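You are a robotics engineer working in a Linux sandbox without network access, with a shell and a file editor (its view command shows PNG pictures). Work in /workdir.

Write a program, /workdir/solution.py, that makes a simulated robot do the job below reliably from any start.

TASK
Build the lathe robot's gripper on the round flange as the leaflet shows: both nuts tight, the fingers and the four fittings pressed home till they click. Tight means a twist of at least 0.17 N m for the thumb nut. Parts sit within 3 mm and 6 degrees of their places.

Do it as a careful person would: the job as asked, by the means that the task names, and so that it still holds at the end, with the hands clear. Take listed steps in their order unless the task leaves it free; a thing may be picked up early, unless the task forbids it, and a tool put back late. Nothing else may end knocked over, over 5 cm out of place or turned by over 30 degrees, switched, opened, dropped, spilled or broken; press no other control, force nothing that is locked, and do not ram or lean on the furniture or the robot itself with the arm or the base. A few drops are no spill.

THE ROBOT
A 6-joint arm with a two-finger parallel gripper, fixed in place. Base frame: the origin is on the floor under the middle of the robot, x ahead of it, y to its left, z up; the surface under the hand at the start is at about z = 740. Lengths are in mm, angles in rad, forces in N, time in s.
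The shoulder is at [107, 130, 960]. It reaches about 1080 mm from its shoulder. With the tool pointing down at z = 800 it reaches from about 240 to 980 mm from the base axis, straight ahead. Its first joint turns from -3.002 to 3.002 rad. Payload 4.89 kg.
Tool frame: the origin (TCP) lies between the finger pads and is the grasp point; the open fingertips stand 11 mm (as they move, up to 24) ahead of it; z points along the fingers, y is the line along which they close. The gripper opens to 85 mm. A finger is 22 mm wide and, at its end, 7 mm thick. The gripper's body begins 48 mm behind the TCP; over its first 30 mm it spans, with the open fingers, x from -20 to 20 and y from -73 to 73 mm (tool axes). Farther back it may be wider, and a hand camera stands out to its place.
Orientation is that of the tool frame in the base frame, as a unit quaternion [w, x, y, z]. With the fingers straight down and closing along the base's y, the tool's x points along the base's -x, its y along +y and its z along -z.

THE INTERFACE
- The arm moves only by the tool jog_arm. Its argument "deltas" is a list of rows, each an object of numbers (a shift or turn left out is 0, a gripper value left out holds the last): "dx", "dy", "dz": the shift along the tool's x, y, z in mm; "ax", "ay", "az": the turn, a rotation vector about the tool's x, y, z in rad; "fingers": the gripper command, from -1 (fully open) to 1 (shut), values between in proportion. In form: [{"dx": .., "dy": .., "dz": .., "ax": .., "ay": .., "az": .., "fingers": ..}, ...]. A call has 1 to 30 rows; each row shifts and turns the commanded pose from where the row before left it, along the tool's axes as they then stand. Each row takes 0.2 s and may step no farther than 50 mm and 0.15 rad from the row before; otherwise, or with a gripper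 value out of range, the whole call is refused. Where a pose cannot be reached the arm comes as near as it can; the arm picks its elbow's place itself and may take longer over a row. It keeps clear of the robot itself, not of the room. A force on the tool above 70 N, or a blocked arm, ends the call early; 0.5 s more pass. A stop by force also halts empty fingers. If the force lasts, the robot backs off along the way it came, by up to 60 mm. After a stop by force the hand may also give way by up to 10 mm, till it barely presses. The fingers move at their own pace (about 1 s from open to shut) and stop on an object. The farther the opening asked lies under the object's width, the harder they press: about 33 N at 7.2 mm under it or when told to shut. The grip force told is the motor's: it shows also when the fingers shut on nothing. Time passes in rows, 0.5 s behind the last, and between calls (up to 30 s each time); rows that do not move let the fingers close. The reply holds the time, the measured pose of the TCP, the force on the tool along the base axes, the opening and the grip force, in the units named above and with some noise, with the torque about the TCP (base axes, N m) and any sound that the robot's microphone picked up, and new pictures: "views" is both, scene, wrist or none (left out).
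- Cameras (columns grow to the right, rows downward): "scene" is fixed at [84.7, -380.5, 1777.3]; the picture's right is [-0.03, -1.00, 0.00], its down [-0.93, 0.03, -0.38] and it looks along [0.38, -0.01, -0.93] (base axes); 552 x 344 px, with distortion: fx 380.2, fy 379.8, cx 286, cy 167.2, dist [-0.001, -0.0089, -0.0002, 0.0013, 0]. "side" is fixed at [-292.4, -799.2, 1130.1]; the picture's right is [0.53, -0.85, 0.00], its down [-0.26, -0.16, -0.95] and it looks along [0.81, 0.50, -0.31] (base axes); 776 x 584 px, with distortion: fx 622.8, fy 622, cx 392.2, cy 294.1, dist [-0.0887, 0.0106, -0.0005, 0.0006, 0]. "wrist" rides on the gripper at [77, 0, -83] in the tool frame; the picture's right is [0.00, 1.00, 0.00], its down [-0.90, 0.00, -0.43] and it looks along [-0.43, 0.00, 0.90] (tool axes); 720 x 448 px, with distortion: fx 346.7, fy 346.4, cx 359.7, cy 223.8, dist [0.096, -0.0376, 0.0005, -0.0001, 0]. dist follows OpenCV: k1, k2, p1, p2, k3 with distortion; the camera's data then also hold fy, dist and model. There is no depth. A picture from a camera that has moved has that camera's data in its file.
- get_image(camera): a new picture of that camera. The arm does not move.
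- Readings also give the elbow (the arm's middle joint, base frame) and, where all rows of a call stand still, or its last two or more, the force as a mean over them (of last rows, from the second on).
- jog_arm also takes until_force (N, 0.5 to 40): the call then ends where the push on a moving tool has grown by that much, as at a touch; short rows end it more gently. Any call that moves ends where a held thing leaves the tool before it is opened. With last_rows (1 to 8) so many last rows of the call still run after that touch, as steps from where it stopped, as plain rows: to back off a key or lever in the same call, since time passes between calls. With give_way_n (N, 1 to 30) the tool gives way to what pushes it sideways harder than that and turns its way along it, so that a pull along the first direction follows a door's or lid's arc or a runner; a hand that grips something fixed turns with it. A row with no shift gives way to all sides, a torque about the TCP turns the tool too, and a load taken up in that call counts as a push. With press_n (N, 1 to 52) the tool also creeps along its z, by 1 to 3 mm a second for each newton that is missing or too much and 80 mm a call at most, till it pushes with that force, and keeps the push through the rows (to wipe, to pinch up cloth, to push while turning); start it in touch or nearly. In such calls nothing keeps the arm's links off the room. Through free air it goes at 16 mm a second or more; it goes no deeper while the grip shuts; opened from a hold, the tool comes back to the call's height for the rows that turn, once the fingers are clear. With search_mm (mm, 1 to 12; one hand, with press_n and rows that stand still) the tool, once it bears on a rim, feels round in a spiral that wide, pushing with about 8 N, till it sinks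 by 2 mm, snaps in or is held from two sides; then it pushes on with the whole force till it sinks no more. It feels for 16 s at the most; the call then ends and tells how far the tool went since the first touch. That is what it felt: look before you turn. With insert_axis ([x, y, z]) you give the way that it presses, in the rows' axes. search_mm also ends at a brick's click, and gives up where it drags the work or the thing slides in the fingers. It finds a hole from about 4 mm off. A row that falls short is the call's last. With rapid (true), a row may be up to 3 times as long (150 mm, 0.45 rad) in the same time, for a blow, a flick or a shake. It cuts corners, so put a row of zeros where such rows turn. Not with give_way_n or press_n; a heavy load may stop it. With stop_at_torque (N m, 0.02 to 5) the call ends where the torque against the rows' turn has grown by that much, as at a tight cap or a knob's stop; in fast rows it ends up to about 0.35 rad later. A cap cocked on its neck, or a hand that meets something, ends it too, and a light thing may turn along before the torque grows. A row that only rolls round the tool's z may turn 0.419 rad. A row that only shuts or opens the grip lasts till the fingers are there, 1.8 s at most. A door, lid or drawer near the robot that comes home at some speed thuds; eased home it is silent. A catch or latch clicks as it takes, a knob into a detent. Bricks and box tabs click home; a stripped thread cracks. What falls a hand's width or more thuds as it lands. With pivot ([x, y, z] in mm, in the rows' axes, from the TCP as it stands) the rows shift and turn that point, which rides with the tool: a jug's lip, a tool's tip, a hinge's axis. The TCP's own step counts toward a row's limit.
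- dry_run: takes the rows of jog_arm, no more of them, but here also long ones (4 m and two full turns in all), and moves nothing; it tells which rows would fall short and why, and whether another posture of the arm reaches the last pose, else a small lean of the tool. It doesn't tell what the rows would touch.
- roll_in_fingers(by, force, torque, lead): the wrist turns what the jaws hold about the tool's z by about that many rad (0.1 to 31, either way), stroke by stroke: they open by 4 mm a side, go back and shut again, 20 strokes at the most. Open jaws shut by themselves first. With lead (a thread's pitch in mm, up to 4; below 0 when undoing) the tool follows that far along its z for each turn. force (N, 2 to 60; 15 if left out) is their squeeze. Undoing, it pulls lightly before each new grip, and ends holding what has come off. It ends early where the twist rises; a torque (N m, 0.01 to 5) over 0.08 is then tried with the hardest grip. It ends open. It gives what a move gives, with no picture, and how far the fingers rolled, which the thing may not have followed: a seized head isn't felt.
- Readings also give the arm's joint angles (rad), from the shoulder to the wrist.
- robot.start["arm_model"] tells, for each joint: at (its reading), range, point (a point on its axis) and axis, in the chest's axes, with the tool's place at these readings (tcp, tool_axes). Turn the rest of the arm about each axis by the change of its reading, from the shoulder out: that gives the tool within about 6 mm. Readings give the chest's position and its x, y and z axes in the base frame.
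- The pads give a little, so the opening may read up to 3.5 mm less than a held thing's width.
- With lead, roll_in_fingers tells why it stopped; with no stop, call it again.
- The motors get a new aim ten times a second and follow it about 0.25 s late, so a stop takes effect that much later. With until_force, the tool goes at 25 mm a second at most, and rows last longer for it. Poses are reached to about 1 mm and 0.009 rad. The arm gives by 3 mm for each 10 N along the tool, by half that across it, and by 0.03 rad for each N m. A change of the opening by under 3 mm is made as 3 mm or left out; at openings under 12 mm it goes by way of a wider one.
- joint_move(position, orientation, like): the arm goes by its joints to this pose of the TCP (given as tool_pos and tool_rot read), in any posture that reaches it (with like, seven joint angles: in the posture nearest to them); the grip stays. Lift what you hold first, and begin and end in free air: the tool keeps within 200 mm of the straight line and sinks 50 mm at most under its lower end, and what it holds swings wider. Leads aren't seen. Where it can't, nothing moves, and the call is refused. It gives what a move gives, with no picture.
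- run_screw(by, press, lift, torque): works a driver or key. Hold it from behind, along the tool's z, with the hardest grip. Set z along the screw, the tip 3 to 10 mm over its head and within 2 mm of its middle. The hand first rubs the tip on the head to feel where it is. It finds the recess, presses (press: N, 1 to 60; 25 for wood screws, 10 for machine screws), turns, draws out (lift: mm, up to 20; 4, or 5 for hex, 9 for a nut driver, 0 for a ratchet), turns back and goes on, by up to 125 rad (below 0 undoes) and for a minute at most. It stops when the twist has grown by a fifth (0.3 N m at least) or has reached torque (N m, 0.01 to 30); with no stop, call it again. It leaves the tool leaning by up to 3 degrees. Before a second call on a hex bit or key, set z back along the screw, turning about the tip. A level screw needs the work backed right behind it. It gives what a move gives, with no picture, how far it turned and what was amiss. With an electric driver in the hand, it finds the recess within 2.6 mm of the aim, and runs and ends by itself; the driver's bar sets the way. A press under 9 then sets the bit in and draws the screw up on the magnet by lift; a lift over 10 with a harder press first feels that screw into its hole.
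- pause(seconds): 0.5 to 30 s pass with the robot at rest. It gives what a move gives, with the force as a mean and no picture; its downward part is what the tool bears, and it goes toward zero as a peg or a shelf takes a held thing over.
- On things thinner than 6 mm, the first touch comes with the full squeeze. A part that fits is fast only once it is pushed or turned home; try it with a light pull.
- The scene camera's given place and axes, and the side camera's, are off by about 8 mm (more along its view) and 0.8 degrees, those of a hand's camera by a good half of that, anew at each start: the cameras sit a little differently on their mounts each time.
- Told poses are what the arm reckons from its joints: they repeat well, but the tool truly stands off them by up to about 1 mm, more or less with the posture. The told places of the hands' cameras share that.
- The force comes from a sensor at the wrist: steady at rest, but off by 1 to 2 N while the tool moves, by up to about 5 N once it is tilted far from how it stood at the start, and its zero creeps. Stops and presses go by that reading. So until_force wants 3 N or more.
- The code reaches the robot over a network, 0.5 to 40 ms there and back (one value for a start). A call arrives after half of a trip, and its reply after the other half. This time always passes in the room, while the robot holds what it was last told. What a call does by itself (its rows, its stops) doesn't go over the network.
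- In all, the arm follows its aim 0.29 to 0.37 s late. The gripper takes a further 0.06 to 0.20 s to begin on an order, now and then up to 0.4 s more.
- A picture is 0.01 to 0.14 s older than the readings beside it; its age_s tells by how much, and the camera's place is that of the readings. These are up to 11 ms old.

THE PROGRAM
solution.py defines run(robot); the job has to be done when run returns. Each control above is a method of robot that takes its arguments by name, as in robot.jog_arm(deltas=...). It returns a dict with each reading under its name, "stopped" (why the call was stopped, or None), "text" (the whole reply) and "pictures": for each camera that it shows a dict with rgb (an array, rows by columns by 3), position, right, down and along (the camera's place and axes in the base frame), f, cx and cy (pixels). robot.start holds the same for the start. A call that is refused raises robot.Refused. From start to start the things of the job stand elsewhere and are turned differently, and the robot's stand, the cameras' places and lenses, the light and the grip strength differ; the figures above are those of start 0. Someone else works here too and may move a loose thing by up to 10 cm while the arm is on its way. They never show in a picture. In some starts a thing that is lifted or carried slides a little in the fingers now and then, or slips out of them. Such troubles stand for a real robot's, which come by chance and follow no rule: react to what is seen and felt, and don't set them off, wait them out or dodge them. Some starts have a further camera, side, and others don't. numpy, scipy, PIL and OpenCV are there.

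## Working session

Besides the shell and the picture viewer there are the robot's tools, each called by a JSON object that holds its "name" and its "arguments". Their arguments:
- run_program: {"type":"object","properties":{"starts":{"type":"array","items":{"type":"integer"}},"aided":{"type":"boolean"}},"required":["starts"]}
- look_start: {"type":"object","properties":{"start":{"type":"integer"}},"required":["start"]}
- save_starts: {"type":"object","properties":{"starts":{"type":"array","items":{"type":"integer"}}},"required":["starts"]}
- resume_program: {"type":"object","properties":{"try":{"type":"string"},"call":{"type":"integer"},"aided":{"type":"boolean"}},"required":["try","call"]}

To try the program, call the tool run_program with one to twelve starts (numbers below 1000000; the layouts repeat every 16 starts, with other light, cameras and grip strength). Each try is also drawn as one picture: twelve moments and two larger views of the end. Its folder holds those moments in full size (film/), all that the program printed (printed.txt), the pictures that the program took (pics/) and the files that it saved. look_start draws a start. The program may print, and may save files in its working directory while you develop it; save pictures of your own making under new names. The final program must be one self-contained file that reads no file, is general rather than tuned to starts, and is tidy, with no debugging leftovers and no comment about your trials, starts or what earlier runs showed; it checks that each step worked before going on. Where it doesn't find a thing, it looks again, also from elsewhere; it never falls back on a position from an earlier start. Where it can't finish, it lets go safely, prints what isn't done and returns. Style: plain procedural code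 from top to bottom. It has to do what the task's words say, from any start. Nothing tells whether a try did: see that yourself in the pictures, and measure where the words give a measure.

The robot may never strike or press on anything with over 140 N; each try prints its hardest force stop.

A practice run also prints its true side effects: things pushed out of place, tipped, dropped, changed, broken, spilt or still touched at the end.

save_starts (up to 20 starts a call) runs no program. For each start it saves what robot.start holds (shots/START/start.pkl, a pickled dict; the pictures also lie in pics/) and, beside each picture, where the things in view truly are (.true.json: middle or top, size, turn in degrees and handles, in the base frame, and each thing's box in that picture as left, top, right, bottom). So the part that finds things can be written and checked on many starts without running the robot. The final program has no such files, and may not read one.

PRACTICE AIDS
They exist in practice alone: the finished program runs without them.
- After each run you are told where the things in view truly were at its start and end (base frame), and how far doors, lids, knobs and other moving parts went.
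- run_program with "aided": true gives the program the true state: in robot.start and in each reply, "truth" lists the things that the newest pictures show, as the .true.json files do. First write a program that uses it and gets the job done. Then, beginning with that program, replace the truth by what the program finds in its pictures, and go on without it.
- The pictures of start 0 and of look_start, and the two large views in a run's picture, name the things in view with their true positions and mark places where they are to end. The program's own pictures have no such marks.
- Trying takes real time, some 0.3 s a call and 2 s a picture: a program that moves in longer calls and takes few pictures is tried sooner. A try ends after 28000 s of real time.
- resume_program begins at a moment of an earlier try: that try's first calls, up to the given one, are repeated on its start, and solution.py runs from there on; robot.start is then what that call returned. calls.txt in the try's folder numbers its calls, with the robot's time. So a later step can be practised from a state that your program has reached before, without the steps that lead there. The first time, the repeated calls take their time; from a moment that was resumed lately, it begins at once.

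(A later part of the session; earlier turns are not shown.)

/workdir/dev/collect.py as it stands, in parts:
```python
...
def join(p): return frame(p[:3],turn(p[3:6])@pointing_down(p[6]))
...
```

```bash
cd /workdir && ls -la . src dev && cat src/a_geometry.py
```

```text
.:
total 52
drwxr-xr-x  8 agent agent  4096 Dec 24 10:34 .
drwxr-xr-x 22 root  root   4096 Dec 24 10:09 ..
drwxr-xr-x  2 agent agent  4096 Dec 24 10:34 dev
drwxr-xr-x  2 agent agent  4096 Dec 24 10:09 pics
drwxr-xr-x 22 agent agent  4096 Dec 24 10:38 runs
drwxr-xr-x 18 agent agent  4096 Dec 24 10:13 shots
-rw-r--r--  1 agent agent 15701 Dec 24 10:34 solution.py
drwxr-xr-x  2 agent agent  4096 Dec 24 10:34 src
drwxr-xr-x  3 agent agent  4096 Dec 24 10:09 start0

dev:
total 27328
drwxr-xr-x 2 agent agent    4096 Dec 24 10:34 .
drwxr-xr-x 8 agent agent    4096 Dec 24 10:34 ..
-rw-r--r-- 1 agent agent 4351889 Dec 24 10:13 all_scene.png
-rw-r--r-- 1 agent agent 4226381 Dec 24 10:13 all_side.png
-rw-r--r-- 1 agent agent 3820699 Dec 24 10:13 all_wrist.png
-rw-r--r-- 1 agent agent    1289 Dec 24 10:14 base.py
-rw-r--r-- 1 agent agent     228 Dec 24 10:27 cal0.pkl
-rw-r--r-- 1 agent agent    2019 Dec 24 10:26 cal1.py
-rw-r--r-- 1 agent agent    1653 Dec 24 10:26 cal2.py
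-rw-r--r-- 1 agent agent    2362 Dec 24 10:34 collect.py
-rw-r--r-- 1 agent agent    3234 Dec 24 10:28 dims.py
-rw-r--r-- 1 agent agent 1347413 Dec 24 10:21 m1.png
-rw-r--r-- 1 agent agent 1219235 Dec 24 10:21 m2.png
-rw-r--r-- 1 agent agent  665130 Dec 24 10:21 m3.png
-rw-r--r-- 1 agent agent     509 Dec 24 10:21 mont.py
-rw-r--r-- 1 agent agent 2168851 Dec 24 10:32 o.png
-rw-r--r-- 1 agent agent 2054055 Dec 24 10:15 r1.png
-rw-r--r-- 1 agent agent 2059620 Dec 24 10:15 r2.png
-rw-r--r-- 1 agent agent 2155002 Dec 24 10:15 r3.png
-rw-r--r-- 1 agent agent 2140260 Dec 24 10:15 r4.png
-rw-r--r-- 1 agent agent 1684092 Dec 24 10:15 r5.png
-rw-r--r-- 1 agent agent     962 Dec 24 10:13 sheet.py
-rw-r--r-- 1 agent agent     738 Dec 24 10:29 t1.py
-rw-r--r-- 1 agent agent     453 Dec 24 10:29 t2.py
-rw-r--r-- 1 agent agent    1096 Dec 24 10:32 t3.py
-rw-r--r-- 1 agent agent     559 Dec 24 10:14 util.py
-rw-r--r-- 1 agent agent   10204 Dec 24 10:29 vis.py

src:
total 28
drwxr-xr-x 2 agent agent 4096 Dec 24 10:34 .
drwxr-xr-x 8 agent agent 4096 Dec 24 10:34 ..
-rw-r--r-- 1 agent agent 4721 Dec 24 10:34 a_geometry.py
-rw-r--r-- 1 agent agent  699 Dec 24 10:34 b_parts.py
-rw-r--r-- 1 agent agent 7919 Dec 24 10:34 c_vision.py
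"""Build the air gripper on the round flange, in the leaflet's order.

Lengths are in mm, angles in rad. Poses are 4 x 4 matrices in the base frame. A part's own frame lies in the middle of
its foot, with z up and x pointing outward along the line of the studs. The flange's frame lies in the middle of its top.
"""
import cv2
import numpy as np
from numpy.linalg import inv, norm
from scipy.spatial.transform import Rotation

UP = np.array([0.0, 0.0, 1.0])
S = {}  # what is known during the job: readings, calibration, where things are


class Trouble(Exception):
    """A step did not work."""


# ---------------------------------------------------------------- geometry

def turn(vector):
    return Rotation.from_rotvec(vector).as_matrix()


def turn_of(rotation):
    return Rotation.from_matrix(rotation).as_rotvec()


def frame(position, rotation=np.eye(3)):
    T = np.eye(4)
    T[:3, :3], T[:3, 3] = rotation, position
    return T


def upright(x, y, z, yaw=0.0):
    return frame([x, y, z], turn([0, 0, yaw]))


def raised(T, height):
    return frame(UP * height) @ T


def backed(T, distance):
    return T @ frame([0, 0, -distance])


def nudge(step):
    """A small change of pose: three shifts, and three turns given as arcs at a radius of 50 mm."""
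    return frame(step[:3], turn(np.asarray(step[3:]) / 50))


def apply(T, points):
    return np.asarray(points, float) @ T[:3, :3].T + T[:3, 3]


def yaw_of(T):
    return np.arctan2(T[1, 0], T[0, 0])


def wrap(angle):
    return (angle + np.pi) % (2 * np.pi) - np.pi


def pointing_down(heading):
    """The tool's axes with the fingers down and the hand camera looking toward the heading."""
    c, s = np.cos(heading), np.sin(heading)
    return np.array([[-c, -s, 0], [-s, c, 0], [0, 0, -1.0]])


def swing(a, b):
    """The shortest turn, as a rotation vector, from one direction to another."""
    axis = np.cross(a, b)
    return axis * np.arctan2(norm(axis), a @ b) / max(norm(axis), 1e-9)


# ---------------------------------------------------------------- shapes

def circle(d, z, x=0.0, y=0.0, n=24):
    a = (np.arange(n) + 0.5) * 2 * np.pi / n
    r = d / 2 * (1 + np.pi ** 2 / (3 * n * n))
    return np.c_[x + r * np.cos(a), y + r * np.sin(a), np.full(n, float(z))]


def oblong(x0, x1, width, z):
    return np.array([[x0, -width / 2, z], [x1, -width / 2, z], [x1, width / 2, z], [x0, width / 2, z]], float)


def rounded(length, width, r, z):
    corners = []
    for k, (sx, sy) in enumerate(((1, 1), (-1, 1), (-1, -1), (1, -1))):
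        a = np.linspace(0, np.pi / 2, 5) + k * np.pi / 2
        corners.append(np.c_[sx * (length / 2 - r) + r * np.cos(a), sy * (width / 2 - r) + r * np.sin(a), np.full(5, z)])
    return np.vstack(corners)


def rod(d, z0, z1, x=0.0, top=None, n=24):
    return circle(d, z0, x, n=n), circle(top or d, z1, x, n=n)


def block(x0, x1, width, z0, z1):
    return oblong(x0, x1, width, z0), oblong(x0, x1, width, z1)


def prism(outline, z0, z1):
    return tuple(np.c_[np.array(outline, float), np.full(len(outline), z)] for z in (z0, z1))


def shape(solids, marks=(), step=1.2):
    """A thing made of convex solids (each a lower and an upper outline) and of outlines marked on its top faces.

    Each row of its edges holds a point, the edge's direction, the normals of the two faces that meet there,
    whether the edge is sharp, and the length that the point stands for.
    """
    lines, hulls = [], []
    for low, high in solids:
        side = np.cross(np.roll(low, -1, 0) - low, high - low)
        side /= norm(side, axis=1)[:, None]
        hulls.append((np.vstack([side, UP, -UP]), np.r_[(side * low).sum(1), high[0, 2], -low[0, 2]]))
        for i in range(len(low)):
            lines += [(high[i - 1], high[i], side[i - 1], UP, True), (low[i - 1], low[i], side[i - 1], -UP, True),
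                      (low[i], high[i], side[i - 1], side[i], side[i - 1] @ side[i] < 0.8)]
    for ring in marks:
        lines += [(ring[i - 1], ring[i], UP, UP, True) for i in range(len(ring))]
    edges = []
    for a, b, first, second, sharp in lines:
        length = norm(b - a)
        n = int(length / step + 0.4) or 1
        points = a + np.outer((np.arange(n) + 0.5) / n, b - a)
        edges.append(np.c_[points, np.tile(np.r_[(b - a) / length, first, second, sharp, length / n], (n, 1))])
    edges = np.vstack(edges)
    cloud = edges[np.unique(np.round(edges[:, :3] / 4), axis=0, return_index=True)[1], :3]
    return dict(edges=edges, hulls=hulls, solids=solids, marks=marks, cloud=cloud)


def plate(height, marks):
    outline = rounded(126, 56, 8, 0)[:, :2]
    return shape([prism(outline, 0, height - 0.45)], marks + [circle(7, height - 0.4, x) for x in (-52, 52)], step=2)
```

```bash
cd /workdir && cat src/b_parts.py src/c_vision.py dev/collect.py
```

```text
FLANGE_HEIGHT = 36.2
PORTS = {'orange fitting': (32, 52), 'brass nozzle': (-32, 52), 'red valve': (32, -52), 'blue valve': (-32, -52)}
RINGS = shape([], [circle(24, 0, x, y, n=32) for x, y in PORTS.values()])
def finger_boxes(width):
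    """One finger at this opening as boxes in the tool's frame: half its width in x, then its spans in y and z."""
    y, z = width / 2, fingertip(width)
    return [(11, y, y + 7.5, z - 38, z), (8, y, y + 13, z - 38, z - 5), (20, y, y + 15, -70, z - 38),
            (14, y, y + 32, -70, z - 44), (14, y, y / 2 + 51, -70, z - 58)]
def fingertip(width):
    return np.interp(width, [0, 12, 21, 30, 42, 55, 68, 85], [24.1, 24.0, 23.6, 23.2, 21.7, 19.5, 16.5, 10.6])
# ---------------------------------------------------------------- pictures

def make_view(picture, width=None):
    """A picture with its camera. A width (the gripper's opening) marks it as the hand camera's."""
    axes = Rotation.from_matrix(np.c_[picture['right'], picture['down'], picture['along']]).as_matrix()
    rgb = cv2.GaussianBlur(np.asarray(picture['rgb'], np.float32), (0, 0), 0.6)
    view = dict(told=frame(picture['position'], axes), rgb=rgb, clear=np.ones(rgb.shape[:2], np.uint8),
                K=np.array([[picture['f'], 0, picture['cx']], [0, picture.get('fy', picture['f']), picture['cy']], [0, 0, 1]]),
                dist=np.array(picture.get('dist', np.zeros(5)), float))
    view['cam'] = view['told']
    if width is not None:
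        view['cam'] = view['told'] @ S['correction']
        for side in (-1, 1):
            for half_x, y0, y1, z0, z1 in finger_boxes(width):
                corners = np.array([[x, side * y, z] for x in (-half_x, half_x) for y in (y0, y1) for z in (max(z0, -60), z1)])
                fill(view['clear'], project(view, S['mount'] @ S['correction'], corners), 0)
    return view


def project(view, cam, points):
    p = (points - cam[:3, 3]) @ cam[:3, :3]
    x, y = np.clip(p[:, :2] / np.maximum(p[:, 2:], 1.0), -1.3, 1.3).T
    k1, k2, p1, p2, k3 = view['dist'][:5]
    r2 = x * x + y * y
    g = 1 + r2 * (k1 + r2 * (k2 + r2 * k3))
    bent = np.c_[x * g + 2 * p1 * x * y + p2 * (r2 + 2 * x * x), y * g + p1 * (r2 + 2 * y * y) + 2 * p2 * x * y]
    return bent * np.diag(view['K'])[:2] + view['K'][:2, 2]


def ground(view, uv, z):
    """The points at height z that these pixels show."""
    p = cv2.undistortPoints(np.array(uv, float).reshape(-1, 1, 2), view['K'], view['dist'])[:, 0]
    rays = np.c_[p, np.ones(len(p))] @ view['cam'][:3, :3].T
    return view['cam'][:3, 3] + rays * ((z - view['cam'][2, 3]) / np.minimum(rays[:, 2], -1e-3))[:, None]


def fill(mask, uv, value=1):
    cv2.fillConvexPoly(mask, cv2.convexHull(np.int32(np.round(uv * 16))), value, shift=4)


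def sample(image, uv):
    uv = np.asarray(uv, np.float32)
    return cv2.remap(image, uv[..., 0], uv[..., 1], cv2.INTER_LINEAR, borderMode=cv2.BORDER_REPLICATE)


def in_sight(view, uv, border=4):
    h, w = view['clear'].shape
    u, v = np.round(uv).astype(int).T
    inside = (u >= border) & (v >= border) & (u < w - border) & (v < h - border)
    return inside & (view['clear'][np.clip(v, 0, h - 1), np.clip(u, 0, w - 1)] > 0)


def chroma(rgb):
    """Red over green and blue over green, as logarithms: light and shade drop out, a colour cast only shifts them."""
    t = np.log(rgb + 6)
    return np.stack([t[..., 0] - t[..., 1], t[..., 2] - t[..., 1]], -1)


# ---------------------------------------------------------------- fitting shapes to the edges in pictures

def hidden_by(hulls, eye, points):
    hidden = np.zeros(len(points), bool)
    for normals, offsets in hulls:
        rate = (points - eye) @ normals.T
        t = (offsets - 0.25 - normals @ eye) / np.where(rate == 0, 1e-9, rate)
        hidden |= np.where(rate < 0, t, 0).max(1) < np.where(rate >= 0, t, 1).min(1)
    return hidden


def seen_edges(model, view, cam):
    """The edge points that a camera (its pose in the model's frame) sees, their pixels, normals and lengths there."""
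    e = model['edges']
    sight = cam[:3, 3] - e[:, :3]
    first, second = (e[:, 6:9] * sight).sum(1) > 0, (e[:, 9:12] * sight).sum(1) > 0
    e = e[np.where(e[:, 12] > 0, first | second, first != second)]
    e = e[~hidden_by(model['hulls'], cam[:3, 3], e[:, :3])]
    uv = project(view, cam, e[:, :3])
    along = project(view, cam, e[:, :3] + e[:, 3:6]) - uv
    size = norm(along, axis=1) + 1e-9
    ok = in_sight(view, uv)
    return e[ok, :3], uv[ok], (along[:, ::-1] * [-1, 1] / size[:, None])[ok], (size * e[:, 13])[ok]


def match_edges(view, uv, normal, reach):
    """How far along its normal the likeliest edge lies from each point (pixels), and how clear it is (0 to 1)."""
    s = np.arange(-reach - 1, reach + 1.01, 0.5)
    line = uv[:, None] + s[None, :, None] * normal[:, None]
    profile = sum(sample(view['rgb'], line + k * normal[:, None, ::-1] * [1, -1]) for k in (-1, 0, 1)) / 3
    slope = norm((profile[:, 2:] - profile[:, :-2]) / (profile.mean(1, keepdims=True) + 25), axis=2)
    middle, s = slope[:, 1:-1], s[2:-2]
    merit = ((middle >= slope[:, :-2]) & (middle >= slope[:, 2:])) * middle / (middle + 0.15) * np.exp(-0.8 * (s / reach) ** 2)
    k = merit.argmax(1)
    a, b, c = (slope[np.arange(len(uv)), k + i] for i in range(3))
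    offset = s[k] + 0.25 * np.clip((a - c) / (a - 2 * b + c - 1e-9), -1, 1)
    return offset, np.where(merit.max(1) > 0, b * b / (b * b + 0.06 ** 2), 0)


def fit(model, views, cameras, x, reaches=(6, 4, 3, 2, 2), prior=0.0):
    """Adjust x till the model's edges lie on those in the views; cameras(x) gives their poses in the model's frame.

    Returns x and the share of the model's edges that was found.
    """
    first = np.array(x, float)
    x, found = first.copy(), 0.0
    stiffness = np.eye(len(x)) * prior
    for reach in reaches:
        varied = [cameras(x + 0.01 * d) for d in np.eye(len(x))]
        rows = []
        for i, (view, cam) in enumerate(zip(views, cameras(x))):
            points, uv, normal, length = seen_edges(model, view, cam)
            if len(points) > 5:
                slopes = [((project(view, cams[i], points) - uv) * normal).sum(1) / 0.01 for cams in varied]
                rows.append(np.column_stack([*match_edges(view, uv, normal, reach), length, *slopes]))
        if not rows:
            return x, 0.0
        rows = np.vstack(rows)
        offset, weight, J = rows[:, 0], rows[:, 1] * rows[:, 2], rows[:, 3:]
        step = np.zeros(len(x))
        for scale in (reach, reach / 2, reach / 4):
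            w = weight / (1 + ((offset - J @ step) / scale) ** 2) ** 2
            step = np.linalg.solve(J.T @ (J * w[:, None]) + stiffness + 0.01 * np.eye(len(x)),
                                   J.T @ (w * offset) - stiffness @ (x - first))
        x += step
        found = (weight * np.exp(-(offset - J @ step) ** 2)).sum() / rows[:, 2].sum()
    return x, found


def fit_on_table(model, views, pose, reaches=(6, 4, 3, 2, 2)):
    """Slide and turn a thing on its support till it fits the views."""
    def posed(x):
        return upright(pose[0, 3] + x[0], pose[1, 3] + x[1], pose[2, 3], x[2] / 20) @ frame([0, 0, 0], pose[:3, :3])
    x, found = fit(model, views, lambda x: [inv(posed(x)) @ v['cam'] for v in views], np.zeros(3), reaches, prior=1.0)
    return posed(x), found


def spot_flange(view):
    """The flange's rough pose, from the four coloured rings round its ports, or None."""
    step, z = 3.0, S['table'] + FLANGE_HEIGHT
    s = np.arange(-1100, 1100, step)
    grid = np.dstack([*np.meshgrid(s, s, indexing='ij'), np.full((len(s), len(s)), z)])
    uv = project(view, view['cam'], grid.reshape(-1, 3))
    inside = in_sight(view, uv).reshape(len(s), -1)
    colour = chroma(sample(view['rgb'], uv.reshape(len(s), -1, 2)))
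    around = [(cv2.medianBlur(np.uint8(np.clip(c * 100 + 128, 0, 255)), 15) - 128.0) / 100 for c in cv2.split(colour)]
    red, blue = (cv2.GaussianBlur(c, (0, 0), 1.5) - a for c, a in zip(cv2.split(colour), around))
    signs = {'orange fitting': np.minimum(red, -blue), 'brass nozzle': -blue - red,
             'red valve': red + blue / 2, 'blue valve': 1.5 * np.minimum(blue, -red)}
    best, pose = 0.08, None
    for yaw in np.radians(np.arange(0, 360, 5)):
        shifts = -np.round(np.array(list(PORTS.values())) @ turn([0, 0, yaw])[:2, :2].T / step).astype(int)
        score = np.min([np.roll(signs[name] * inside, shift, (0, 1)) for name, shift in zip(PORTS, shifts)], 0)
        k = np.unravel_index(score.argmax(), score.shape)
        if score[k] > best:
            best, pose = score[k], upright(*grid[k], yaw)
    return pose


import pickle
def tool_pose():
    r=S['reply'];w,x,y,z=r['tool_rot']
    return frame(r['tool_pos'],Rotation.from_quat([x,y,z,w]).as_matrix())
def arm_of(T):
    w2=apply(T,[0,0,-242]);d=w2[:2]-[60,0]
    j1=np.arctan2(d[1],d[0])-np.arcsin(min(1,134/norm(d)));n=np.array([-np.sin(j1),np.cos(j1),0])
    o=np.cross(T[:3,2],n);e=w2-100*o/norm(o)-134*n
    return j1,np.arctan2(T[:3,0]@n,T[:3,1]@n),norm(e-[60,0,960])
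def split(T):
    lean=swing(-UP,T[:3,2]);R=turn(-lean)@T[:3,:3];j1,j6,_=arm_of(T)
    h=np.arctan2(-R[1,0],-R[0,0])
    return np.r_[T[:3,3],lean,j1-j6+wrap(h-j1+j6)]
def join(p): return frame(p[:3],turn(p[3:6])@pointing_down(p[6]))
def go(T):
    a,b=split(S['aim']),split(T)
    n=int(max(norm(b[:3]-a[:3])/45,(norm(b[3:6]-a[3:6])+abs(b[6]-a[6]))/0.14))+1
    rows=[];P=S['aim']
    for s in range(1,n+1):
        Q=join(a+(b-a)*s/n);D=inv(P)@Q;P=Q
        rows.append(dict(zip(('dx','dy','dz','ax','ay','az'),map(float,np.r_[D[:3,3],turn_of(D[:3,:3])]))))
    for i in range(0,n,30): S['reply']=S['robot'].jog_arm(deltas=rows[i:i+30])
    S['aim']=T
    if S['reply']['stopped'] or norm(tool_pose()[:3,3]-T[:3,3])>2: print('off',S['reply']['stopped'],tool_pose()[:3,3]-T[:3,3])
def looking(c,heading,el,d):
    R=pointing_down(heading)@turn([0,np.radians(el-64.6),0])
    T=frame(c,R)@frame(-S['mount'][:3,3]-d*S['mount'][:3,2])
    while arm_of(T)[2]>795:
        v=T[:3,3]-[60,0,0];v[2]=0;T=frame(-5*v/norm(v))@T
    return T
def run(robot):
    S.update(robot=robot,reply=robot.start,table=740.,correction=np.eye(4))
    S['aim']=tool_pose();w=robot.start['pictures']['wrist']
    S['mount']=inv(S['aim'])@make_view(w)['told']
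    F=spot_flange(make_view(robot.start['pictures']['scene']))
    h=yaw_of(F)+np.pi/2;out=[]
    def see(tag,c,dh,el,d):
        go(looking(apply(F,c),h+dh,el,d))
        r=robot.get_image(camera='wrist')
        out.append((tag,r['pictures']['wrist'],tool_pose(),S['reply']['grip_width']))
    see('first',[0,0,0],0,90,320)
    for c,dh,el,d in (([-130,0,0],0,65,250),([130,0,0],0,65,250),([0,0,0],0,45,240),([0,0,0],1.6,65,240),([0,-30,0],1.6,90,240),([0,-30,0],-1.6,90,240),([0,0,0],-1.6,65,240)):
        see('cal',c,dh,el,d)
    for y,xs in ((-110,(0,-330)),(150,(-330,0,330)),(-110,(330,))):
        for x in xs: see('survey',[x,y,-36],0,80,330)
    pickle.dump(dict(F=F,views=out),open('data.pkl','wb'))
```

```bash
cd /workdir && cat dev/dims.py dev/vis.py dev/util.py dev/mont.py
```

```text
from vis import *
import pickle,glob,sys
np.set_printoptions(suppress=True,linewidth=200)
D='../runs/004_start0/'
cal=pickle.load(open('cal0.pkl','rb'));C=nudge(cal[4:10])
def V(p): return [make_view(pickle.load(open(f,'rb'))['pic']) for f in sorted(glob.glob(D+p+'*'))]
def pad(g):
    a,b,c,w,h,hx,hd=g
    t=lambda s,z:np.array([[b,0,z],[b,s*w/2,z],[c,s*w/2,z]])[::s]
    return shape([block(b,a,w,0,h),(t(1,0),t(1,h)),(t(-1,0),t(-1,h))],[circle(hd,h,hx)])
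parts={
'finger':('finger',(330,-695,-152),lambda g:shape([block(-12,g[0],g[1],0,g[2]),block(g[3],g[0],g[1],g[2],g[4]),rod(g[5],g[2],g[6],g[7])]),[12,28,20,4,48,6,43,-3.5]),
'jaw':('jaw',(309,-510,-20),lambda g:shape([(oblong(g[0],g[1],g[2],0),oblong(-12,g[1],g[2],g[3])),block(g[4],g[5],g[6],g[3],g[7])]),[-8,12,24,16,-5,9,16,41.3]),
'pad':('pad',(127,-534,-129),lambda g:pad([9,*g]),[-5,-9,26,32,1.5,7]),
'nut':('nut',(224,-561,0),lambda g:shape([rod(g[0],0,g[1]),rod(g[2],g[1],g[3])],[circle(g[4],33)]),[14,19,22,32,7]),
'spring':('spring',(528,-80,0),lambda g:shape([rod(g[0],1,g[1])],[circle(g[2],g[1])]),[22,13,17]),
'piston':('piston',(775,-152,0),lambda g:shape([rod(g[0],0,g[1]),rod(g[2],g[1],g[3])]),[35,10,10,35]),
'wedge':('piston',(757,-222,81),lambda g:shape([(oblong(-g[0]/2,g[0]/2,g[1],0),oblong(-g[2]/2,g[2]/2,g[1],g[3]))],[circle(g[4],g[3])]),[24,24,16,16,11]),
'valve':('pad',(152,-503,0),lambda g:shape([rod(g[0],g[1],g[2])]),[16,22,38.5]),
'redvalve':('rack',(407,-607,0),lambda g:shape([rod(g[0],g[1],g[2]),rod(g[3],g[4],g[1]),rod(g[5],0,g[4])]),[16,22,38.5,13,14,8]),
'nozzle':('rack',(394,-560,0),lambda g:shape([rod(g[0],18,g[1]),rod(g[2],g[1],g[3]),rod(g[2],g[3],g[4],top=g[5])]),[16,32,13,66,82,4]),
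'sensor':('rack',(329,-625,0),lambda g:shape([rod(g[0],18,g[1]),rod(g[0],g[1],g[2])]),[16,55,63]),
'rack':('rack',(378,-576,-135),lambda g:shape([(rounded(g[0],g[1],2,0),rounded(g[0],g[1],2,g[2]))],[circle(g[3],g[2],g[4]*k) for k in (-1.5,0.5)]),[172,30,18,9,46]),
'housing':('housing',(425,-221,-149),lambda g:shape([(rounded(g[0],g[1],g[2],0),rounded(g[0],g[1],g[2],g[3]))],[circle(g[4],30),circle(g[5],30,-52),circle(g[5],30,52)]),[126,56,8,29.5,36,7]),
'guide':('guide',(615,-212,60),lambda g:shape([(rounded(g[0],g[1],g[2],0),rounded(g[0],g[1],g[2],g[3]))],[oblong(-g[4]/2,g[4]/2,g[6],24),circle(g[5],24,-52),circle(g[5],24,52),circle(g[7],g[8])]),[126,56,8,23.5,68,7,25,11,6]),
'cover':('cover',(652,4,-56),lambda g:shape([(rounded(g[0],g[1],g[2],0),rounded(g[0],g[1],g[2],g[3]))],[oblong(g[4],g[7],g[6],8),oblong(-g[7],-g[4],g[6],8),circle(g[5],8,-52),circle(g[5],8,52)]),[126,56,8,7.5,14,7,18,34]),
}
ims=[]
for name in sys.argv[1:]:
    pre,p,mk,g=parts[name];views=V(pre)
    M=mk(g)
    def s0(x): return [(M,v,inv(upright(x[0],x[1],739.3,x[2]/15))@v['told']@C) for v in views]
    x,q0=fit(s0,[p[0],p[1],np.radians(p[2])*15],reaches=(8,6,4,3,2,2))
    def s1(x):
        m=mk(x[3:]+0);return [(m,v,inv(upright(x[0],x[1],739.3,x[2]/15))@v['told']@C) for v in views]
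    try: x,q=fit(s1,np.r_[x,g],reaches=(4,3,3,2,2),prior=1)
    except Exception as e: print(e); x=np.r_[x,g];q=0
    print(name,x[:2].round(1),round(np.degrees(x[2]/15),1),x[3:].round(1),round(q0,2),round(q,2))
    ims+=overlay(s1(x),size=400)[1:5]
grid(ims,4,'o.png')
import cv2
import numpy as np
from scipy.spatial.transform import Rotation

UP = np.array([0.0, 0.0, 1.0])

def turn(vector):
    return Rotation.from_rotvec(vector).as_matrix()

def frame(position, rotation=np.eye(3)):
    T = np.eye(4)
    T[:3, :3], T[:3, 3] = rotation, position
    return T

def upright(x, y, z, yaw=0.0):
    return frame([x, y, z], turn([0, 0, yaw]))

def nudge(step):
    return frame(step[:3], turn(np.asarray(step[3:]) / 50))

def apply(T, points):
    return np.asarray(points, float) @ T[:3, :3].T + T[:3, 3]

def yaw_of(T):
    return np.arctan2(T[1, 0], T[0, 0])

def wrap(a, period=2*np.pi):
    return (a + period/2) % period - period/2

def circle(d, z, x=0.0, y=0.0, n=32):
    a = (np.arange(n) + 0.5) * 2 * np.pi / n
    r = d / 2 * (1 + np.pi**2 / (3 * n * n))
    return np.c_[x + r * np.cos(a), y + r * np.sin(a), np.full(n, float(z))]

def oblong(x0, x1, width, z):
    return np.array([[x0, -width/2, z], [x1, -width/2, z], [x1, width/2, z], [x0, width/2, z]], float)

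def rounded(length, width, r, z):
    a = np.linspace(0, np.pi/2, 6)
    return np.vstack([np.c_[sx*(length/2-r) + r*np.cos(a+k*np.pi/2), sy*(width/2-r) + r*np.sin(a+k*np.pi/2), np.full(6, float(z))]
                      for k, (sx, sy) in enumerate(((1, 1), (-1, 1), (-1, -1), (1, -1)))])

def rod(d, z0, z1, x=0.0, y=0.0, top=None, n=32):
    return circle(d, z0, x, y, n), circle(top or d, z1, x, y, n)

def block(x0, x1, width, z0, z1):
    return oblong(x0, x1, width, z0), oblong(x0, x1, width, z1)

def hull(low, high):
    side = np.cross(np.roll(low, -1, 0) - low, high - low)
    side /= np.linalg.norm(side, axis=1)[:, None]
    return np.vstack([side, UP, -UP]), np.r_[(side * low).sum(1), high[0, 2], -low[0, 2]]

def shape(solids, marks=(), step=1.2):
    """Edge samples: point, direction, the normals of the two faces that meet there, sharpness, id."""
    rows, hulls = [], []
    def edge(a, b, n1, n2, sharp, tag):
        length = np.linalg.norm(b - a)
        n = int(length / step + 0.377) or 1
        for s in (np.arange(n) + 0.5) / n:
            rows.append(np.r_[a + s * (b - a), (b - a) / length, n1, n2, sharp, tag, length/n])
    for k, (low, high) in enumerate(solids):
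        normals, offsets = hull(low, high)
        hulls.append((normals, offsets))
        n = len(low)
        for i in range(n):
            j = (i + 1) % n
            edge(high[i], high[j], normals[i], UP, 1, 10*k)
            edge(low[i], low[j], normals[i], -UP, 1, 10*k+1)
            edge(low[j], high[j], normals[i], normals[j], normals[i] @ normals[j] < 0.8, 10*k+2)
    for k, ring in enumerate(marks):
        for a, b in zip(ring, np.roll(ring, -1, 0)):
            edge(a, b, UP, UP, 1, 100+k)
    return dict(edges=np.array(rows), hulls=hulls, solids=solids, marks=marks)

def blocked(hulls, eye, points, margin=0.25):
    """Which points are hidden from the eye by convex bodies (shrunk by the margin)."""
    hidden = np.zeros(len(points), bool)
    for normals, offsets in hulls:
        gap = offsets - margin - normals @ eye
        rate = (points - eye) @ normals.T
        with np.errstate(divide='ignore', invalid='ignore'):
            t = gap / rate
        enter = np.where(rate < 0, t, 0).max(1)
        leave = np.where(rate >= 0, t, 1).min(1)
        hidden |= np.maximum(enter,0) < np.minimum(leave,1)
    return hidden

def make_view(pic, width=85.0):
    axes = np.c_[pic['right'], pic['down'], pic['along']]
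    rgb = np.asarray(pic['rgb'], np.float32)
    return dict(told=frame(pic['position'], Rotation.from_matrix(axes).as_matrix()), rgb=rgb,
                tone=cv2.GaussianBlur(rgb, (0, 0), 0.6), width=width,
                K=np.array([[pic['f'], 0, pic['cx']], [0, pic.get('fy', pic['f']), pic['cy']], [0, 0, 1.0]]),
                dist=np.array(pic.get('dist', np.zeros(5)), float))

def project(view, cam, points):
    p = (points - cam[:3, 3]) @ cam[:3, :3]
    depth = np.maximum(p[:, 2], 1.0)
    x, y = np.clip(p[:, 0] / depth, -1.4, 1.4), np.clip(p[:, 1] / depth, -1.4, 1.4)
    k1, k2, p1, p2, k3 = view['dist']
    r2 = x * x + y * y
    g = 1 + r2 * (k1 + r2 * (k2 + r2 * k3))
    K = view['K']
    return np.c_[K[0, 0] * (x * g + 2 * p1 * x * y + p2 * (r2 + 2 * x * x)) + K[0, 2],
                 K[1, 1] * (y * g + p1 * (r2 + 2 * y * y) + 2 * p2 * x * y) + K[1, 2]]

def sample(image, uv):
    uv = uv.astype(np.float32)
    return cv2.remap(image, uv[..., 0], uv[..., 1], cv2.INTER_LINEAR, borderMode=cv2.BORDER_REPLICATE)

def seen_edges(model, view, cam):
    """cam: camera pose in the model's frame. Returns indices of visible samples, their pixels and normals."""
    e = model['edges']
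    eye = cam[:3, 3]
    sight = eye - e[:, :3]
    a, b = (e[:, 6:9] * sight).sum(1) > 0, (e[:, 9:12] * sight).sum(1) > 0
    idx = np.flatnonzero(np.where(e[:, 12] > 0, a | b, a != b))
    idx = idx[~blocked(model['hulls'], eye, e[idx, :3])]
    uv = project(view, cam, e[idx, :3])
    t = project(view, cam, e[idx, :3] + 0.5*e[idx, 3:6]) - uv
    size = np.linalg.norm(t, axis=1) + 1e-9
    h, w = view['rgb'].shape[:2]
    ok = (uv > 4).all(1) & (uv[:, 0] < w - 5) & (uv[:, 1] < h - 5)
    return idx[ok], uv[ok], (np.c_[-t[:, 1], t[:, 0]] / size[:, None])[ok], (2*size*e[idx,14])[ok]

def match_edges(view, uv, normal, reach):
    """For each sample the offset (px) along its normal to the likeliest edge, and that edge's strength."""
    s = np.arange(-reach - 1, reach + 1.01, 0.5)
    along = np.c_[normal[:, 1], -normal[:, 0]]
    line = uv[:, None] + s[None, :, None] * normal[:, None]
    prof = sum(sample(view['tone'], line + k * along[:, None]) for k in (-1, 0, 1)) / 3
    g = np.linalg.norm((prof[:, 2:] - prof[:, :-2]) / (prof.mean(1, keepdims=True) + 25), axis=2)
    s = s[1:-1]
    mid = g[:, 1:-1]
    peak = (mid >= g[:, :-2]) & (mid >= g[:, 2:])
    merit = peak * mid / (mid + 0.15) * np.exp(-0.5 * (s[1:-1] / (0.8*reach))**2)
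    k = merit.argmax(1) + 1
    i = np.arange(len(uv))
    a, b, c = g[i, k - 1], g[i, k], g[i, k + 1]
    offset = s[k] + 0.25 * np.clip((a - c) / (a - 2 * b + c - 1e-9), -1, 1)
    return offset, np.where(merit.max(1) > 0, b * b / (b * b + 0.06**2), 0)

def fit(sights, x, prior=0.0, reaches=(6, 4, 3, 2, 2)):
    """sights(x) lists (model, view, camera pose in the model's frame). Returns the best x and the share of edges found."""
    x = np.array(x, float)
    x0 = x.copy()
    for reach in reaches:
        now = sights(x)
        moved = [sights(x + 0.01 * d) for d in np.eye(len(x))]
        J, r, w, L = [], [], [], []
        for i, (model, view, cam) in enumerate(now):
            idx, uv, normal, length = seen_edges(model, view, cam)
            if len(idx) < 3: continue
            offset, strength = match_edges(view, uv, normal, reach)
            J.append(np.stack([((project(view, m[i][2], m[i][0]['edges'][idx, :3]) - uv) * normal).sum(1) / 0.01 for m in moved], 1))
            r.append(offset); w.append(strength); L.append(length)
        if not J: return x, 0.0
        J, r, w, L = np.vstack(J), np.concatenate(r), np.concatenate(w), np.concatenate(L)
        d = np.zeros(len(x))
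        P = np.eye(len(x)) * prior
        for scale in (reach, reach / 2, reach / 4):
            W = L * w / (1 + ((r - J @ d) / scale)**2)**2
            d = np.linalg.solve(J.T @ (J * W[:, None]) + P + 0.01*np.eye(len(x)), J.T @ (W * r) - P @ (x - x0))
        x += d
    res = r - J @ d
    fit.last=(J,res,W)
    return x, float((L * w * np.exp(-0.5 * (res / 0.7)**2)).sum() / L.sum())

def overlay(sights, s=4, pad=12, size=None):
    out=[]
    for model, view, cam in sights:
        idx, uv, n, _ = seen_edges(model, view, cam)
        if len(idx)==0: continue
        c=(uv.min(0)+uv.max(0))/2; half=(uv.max(0)-uv.min(0)).max()/2+pad
        k=size/(2*half) if size else s
        N=int(round(2*half*k))
        M=np.array([[-k,0,N/2+k*c[0]],[0,-k,N/2+k*c[1]]])
        im=cv2.warpAffine(view['rgb'][:,:,::-1].astype(np.uint8),M,(N,N),flags=cv2.INTER_CUBIC)
        for p in uv@M[:,:2].T+M[:,2]: cv2.circle(im,(int(p[0]*16),int(p[1]*16)),14,(255,0,255),-1,cv2.LINE_AA,4)
        out.append(im)
    return out
def grid(ims,cols,name):
    ims=list(ims)
    while len(ims)%cols: ims.append(ims[0]*0)
    cv2.imwrite(name,np.vstack([np.hstack(ims[i:i+cols]) for i in range(0,len(ims),cols)]))
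inv=np.linalg.inv

PORTS = {'orange fitting': (32, 52), 'brass nozzle': (-32, 52), 'red valve': (32, -52), 'blue valve': (-32, -52)}
def chroma(rgb):
    t = np.log(rgb + 6)
    return np.stack([t[..., 0] - t[..., 1], t[..., 2] - t[..., 1]], -1)

def ground(view, cam, uv, z):
    p = cv2.undistortPoints(np.array(uv, float).reshape(-1, 1, 2), view['K'], view['dist'])[:, 0]
    d = np.c_[p, np.ones(len(p))] @ cam[:3, :3].T
    return cam[:3, 3] + d * ((z - cam[2, 3]) / np.minimum(d[:, 2], -1e-3))[:, None]

def plan_grid(middle, half, step, z):
    s = np.arange(-half, half + step / 2, step)
    x, y = np.meshgrid(middle[0] + s, middle[1] + s, indexing='ij')
    return np.dstack([x, y, np.full_like(x, z)])

def spot_flange(view, cam, z):
    step = 3.0
    grid = plan_grid((0, 0), 1100, step, z)
    uv = project(view, cam, grid.reshape(-1, 3)).reshape(*grid.shape[:2], 2)
    rgb = sample(view['tone'], uv)
    h, w = view['rgb'].shape[:2]
    c = cv2.GaussianBlur(chroma(rgb), (0, 0), 1.5)
    around = cv2.medianBlur(np.uint8(np.clip(chroma(rgb)[..., 0] * 100 + 128, 0, 255)), 15), cv2.medianBlur(np.uint8(np.clip(chroma(rgb)[..., 1] * 100 + 128, 0, 255)), 15)
    r, b = c[..., 0] - (around[0] - 128.0) / 100, c[..., 1] - (around[1] - 128.0) / 100
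    signs = {'orange fitting': np.minimum(r, -b), 'brass nozzle': -b - r, 'red valve': r + b / 2, 'blue valve': np.minimum(b, -r) * 1.5}
    inside = (uv > 0).all(-1) & (uv[..., 0] < w) & (uv[..., 1] < h)
    best = (0, None)
    for yaw in np.radians(np.arange(0, 360, 5)):
        F = upright(0, 0, 0, yaw)
        score = np.min([np.roll(signs[name] * inside, -np.round(apply(F, [*xy, 0])[:2] / step).astype(int), (0, 1)) for name, xy in PORTS.items()], 0)
        k = np.unravel_index(score.argmax(), score.shape)
        if score[k] > best[0]:
            best = (score[k], upright(*grid[k], yaw))
    return best
import numpy as np, cv2, pickle, json
def ray(p,u,v):
    K=np.array([[p['f'],0,p['cx']],[0,p.get('fy',p['f']),p['cy']],[0,0,1]])
    x,y=cv2.undistortPoints(np.array([[[u,v]]],float),K,np.array(p['dist'],float))[0,0]
    d=x*np.array(p['right'])+y*np.array(p['down'])+np.array(p['along'])
    return np.array(p['position'],float),d/np.linalg.norm(d)
def tri(rs):
    A=np.zeros((3,3));b=np.zeros(3)
    for o,d in rs:
        M=np.eye(3)-np.outer(d,d);A+=M;b+=M@o
    return np.linalg.solve(A,b)
def onz(p,u,v,z):
    o,d=ray(p,u,v);return o+d*(z-o[2])/d[2]
import pickle,cv2,numpy as np,glob,sys,os
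def mont(files,out,box,s,cols):
    ims=[]
    for f in files:
        im=pickle.load(open(f,'rb'))['pic']['rgb'][::-1,::-1,::-1]
        im=cv2.resize(im[box[1]:box[3],box[0]:box[2]],None,fx=s,fy=s,interpolation=cv2.INTER_CUBIC)
        cv2.putText(im,os.path.basename(f)[:-4],(3,16),0,0.55,(0,255,255),1)
        ims.append(im)
    while len(ims)%cols: ims.append(ims[0]*0)
    cv2.imwrite(out,np.vstack([np.hstack(ims[i:i+cols]) for i in range(0,len(ims),cols)]))
```

View /workdir/start0/pics/000_scene.png

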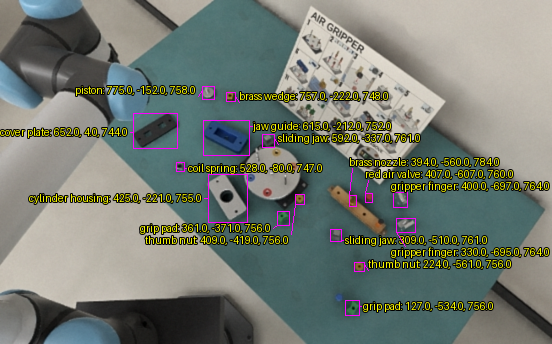

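```bash
cd /workdir && cat > dev/lib.py <<'EOF'
import pickle,glob,sys,json,os,time
exec(''.join(open(f).read() for f in sorted(glob.glob('/workdir/src/[a-z]_*.py'))))
np.set_printoptions(suppress=True,linewidth=200,precision=2)
def data(s):
    return pickle.load(open(f'/workdir/runs/00{6 if s<8 else 7}_start{s}/data.pkl','rb'))
def truth(s):
    out={}
    for f in glob.glob(f'/workdir/shots/{s}/pics/*.true.json'):
        j=json.load(open(f))
        for t in (j if isinstance(j,list) else j.get('things',j)):
            out[(t['name'],tuple(t.get('middle',t.get('top'))))]=t
    return list(out.values())
def grid(ims,cols,name):
    ims=list(ims)
    while len(ims)%cols: ims.append(ims[0]*0)
    cv2.imwrite(name,np.vstack([np.hstack(ims[i:i+cols]) for i in range(0,len(ims),cols)]))
EOF
cd dev && python -c "
from lib import *
print(open('/workdir/shots/0/pics/000_scene.true.json').read()[:900])
d=data(4)
grid([cv2.resize(v[1]['rgb'][::-1,::-1,::-1],None,fx=0.9,fy=0.9,interpolation=cv2.INTER_AREA) for v in d['views'][8:]],3,'o.png')
"
```

```text
{"time_s": 0.0, "things": [{"name": "coil spring", "centre": [528.0, -80.0, 747.0], "size": [22.0, 22.0, 14.0], "yaw": -7.0, "tilt": 0, "foot_top_z": [740.0, 754.0], "box": [176, 162, 184, 171]}, {"name": "cylinder housing", "centre": [425.0, -221.0, 755.0], "size": [126.0, 56.0, 30.0], "yaw": -149.0, "tilt": 0, "foot_top_z": [740.0, 770.0], "box": [208, 174, 247, 222]}, {"name": "piston", "centre": [775.0, -152.0, 758.0], "size": [36.0, 36.0, 36.0], "yaw": -176.0, "tilt": 0, "foot_top_z": [740.0, 776.0], "box": [202, 86, 214, 99]}, {"name": "jaw guide", "centre": [615.0, -212.0, 752.0], "size": [126.0, 56.0, 24.0], "yaw": 60.0, "tilt": 0, "foot_top_z": [740.0, 764.0], "box": [203, 120, 249, 155]}, {"name": "brass wedge", "centre":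 [757.0, -222.0, 748.0], "size": [24.0, 24.0, 16.0], "yaw": 81.0, "tilt": 0, "foot_top_z": [740.0, 756.0], "box": [226, 92, 235, 101]}, {"name": "cover plate",
```

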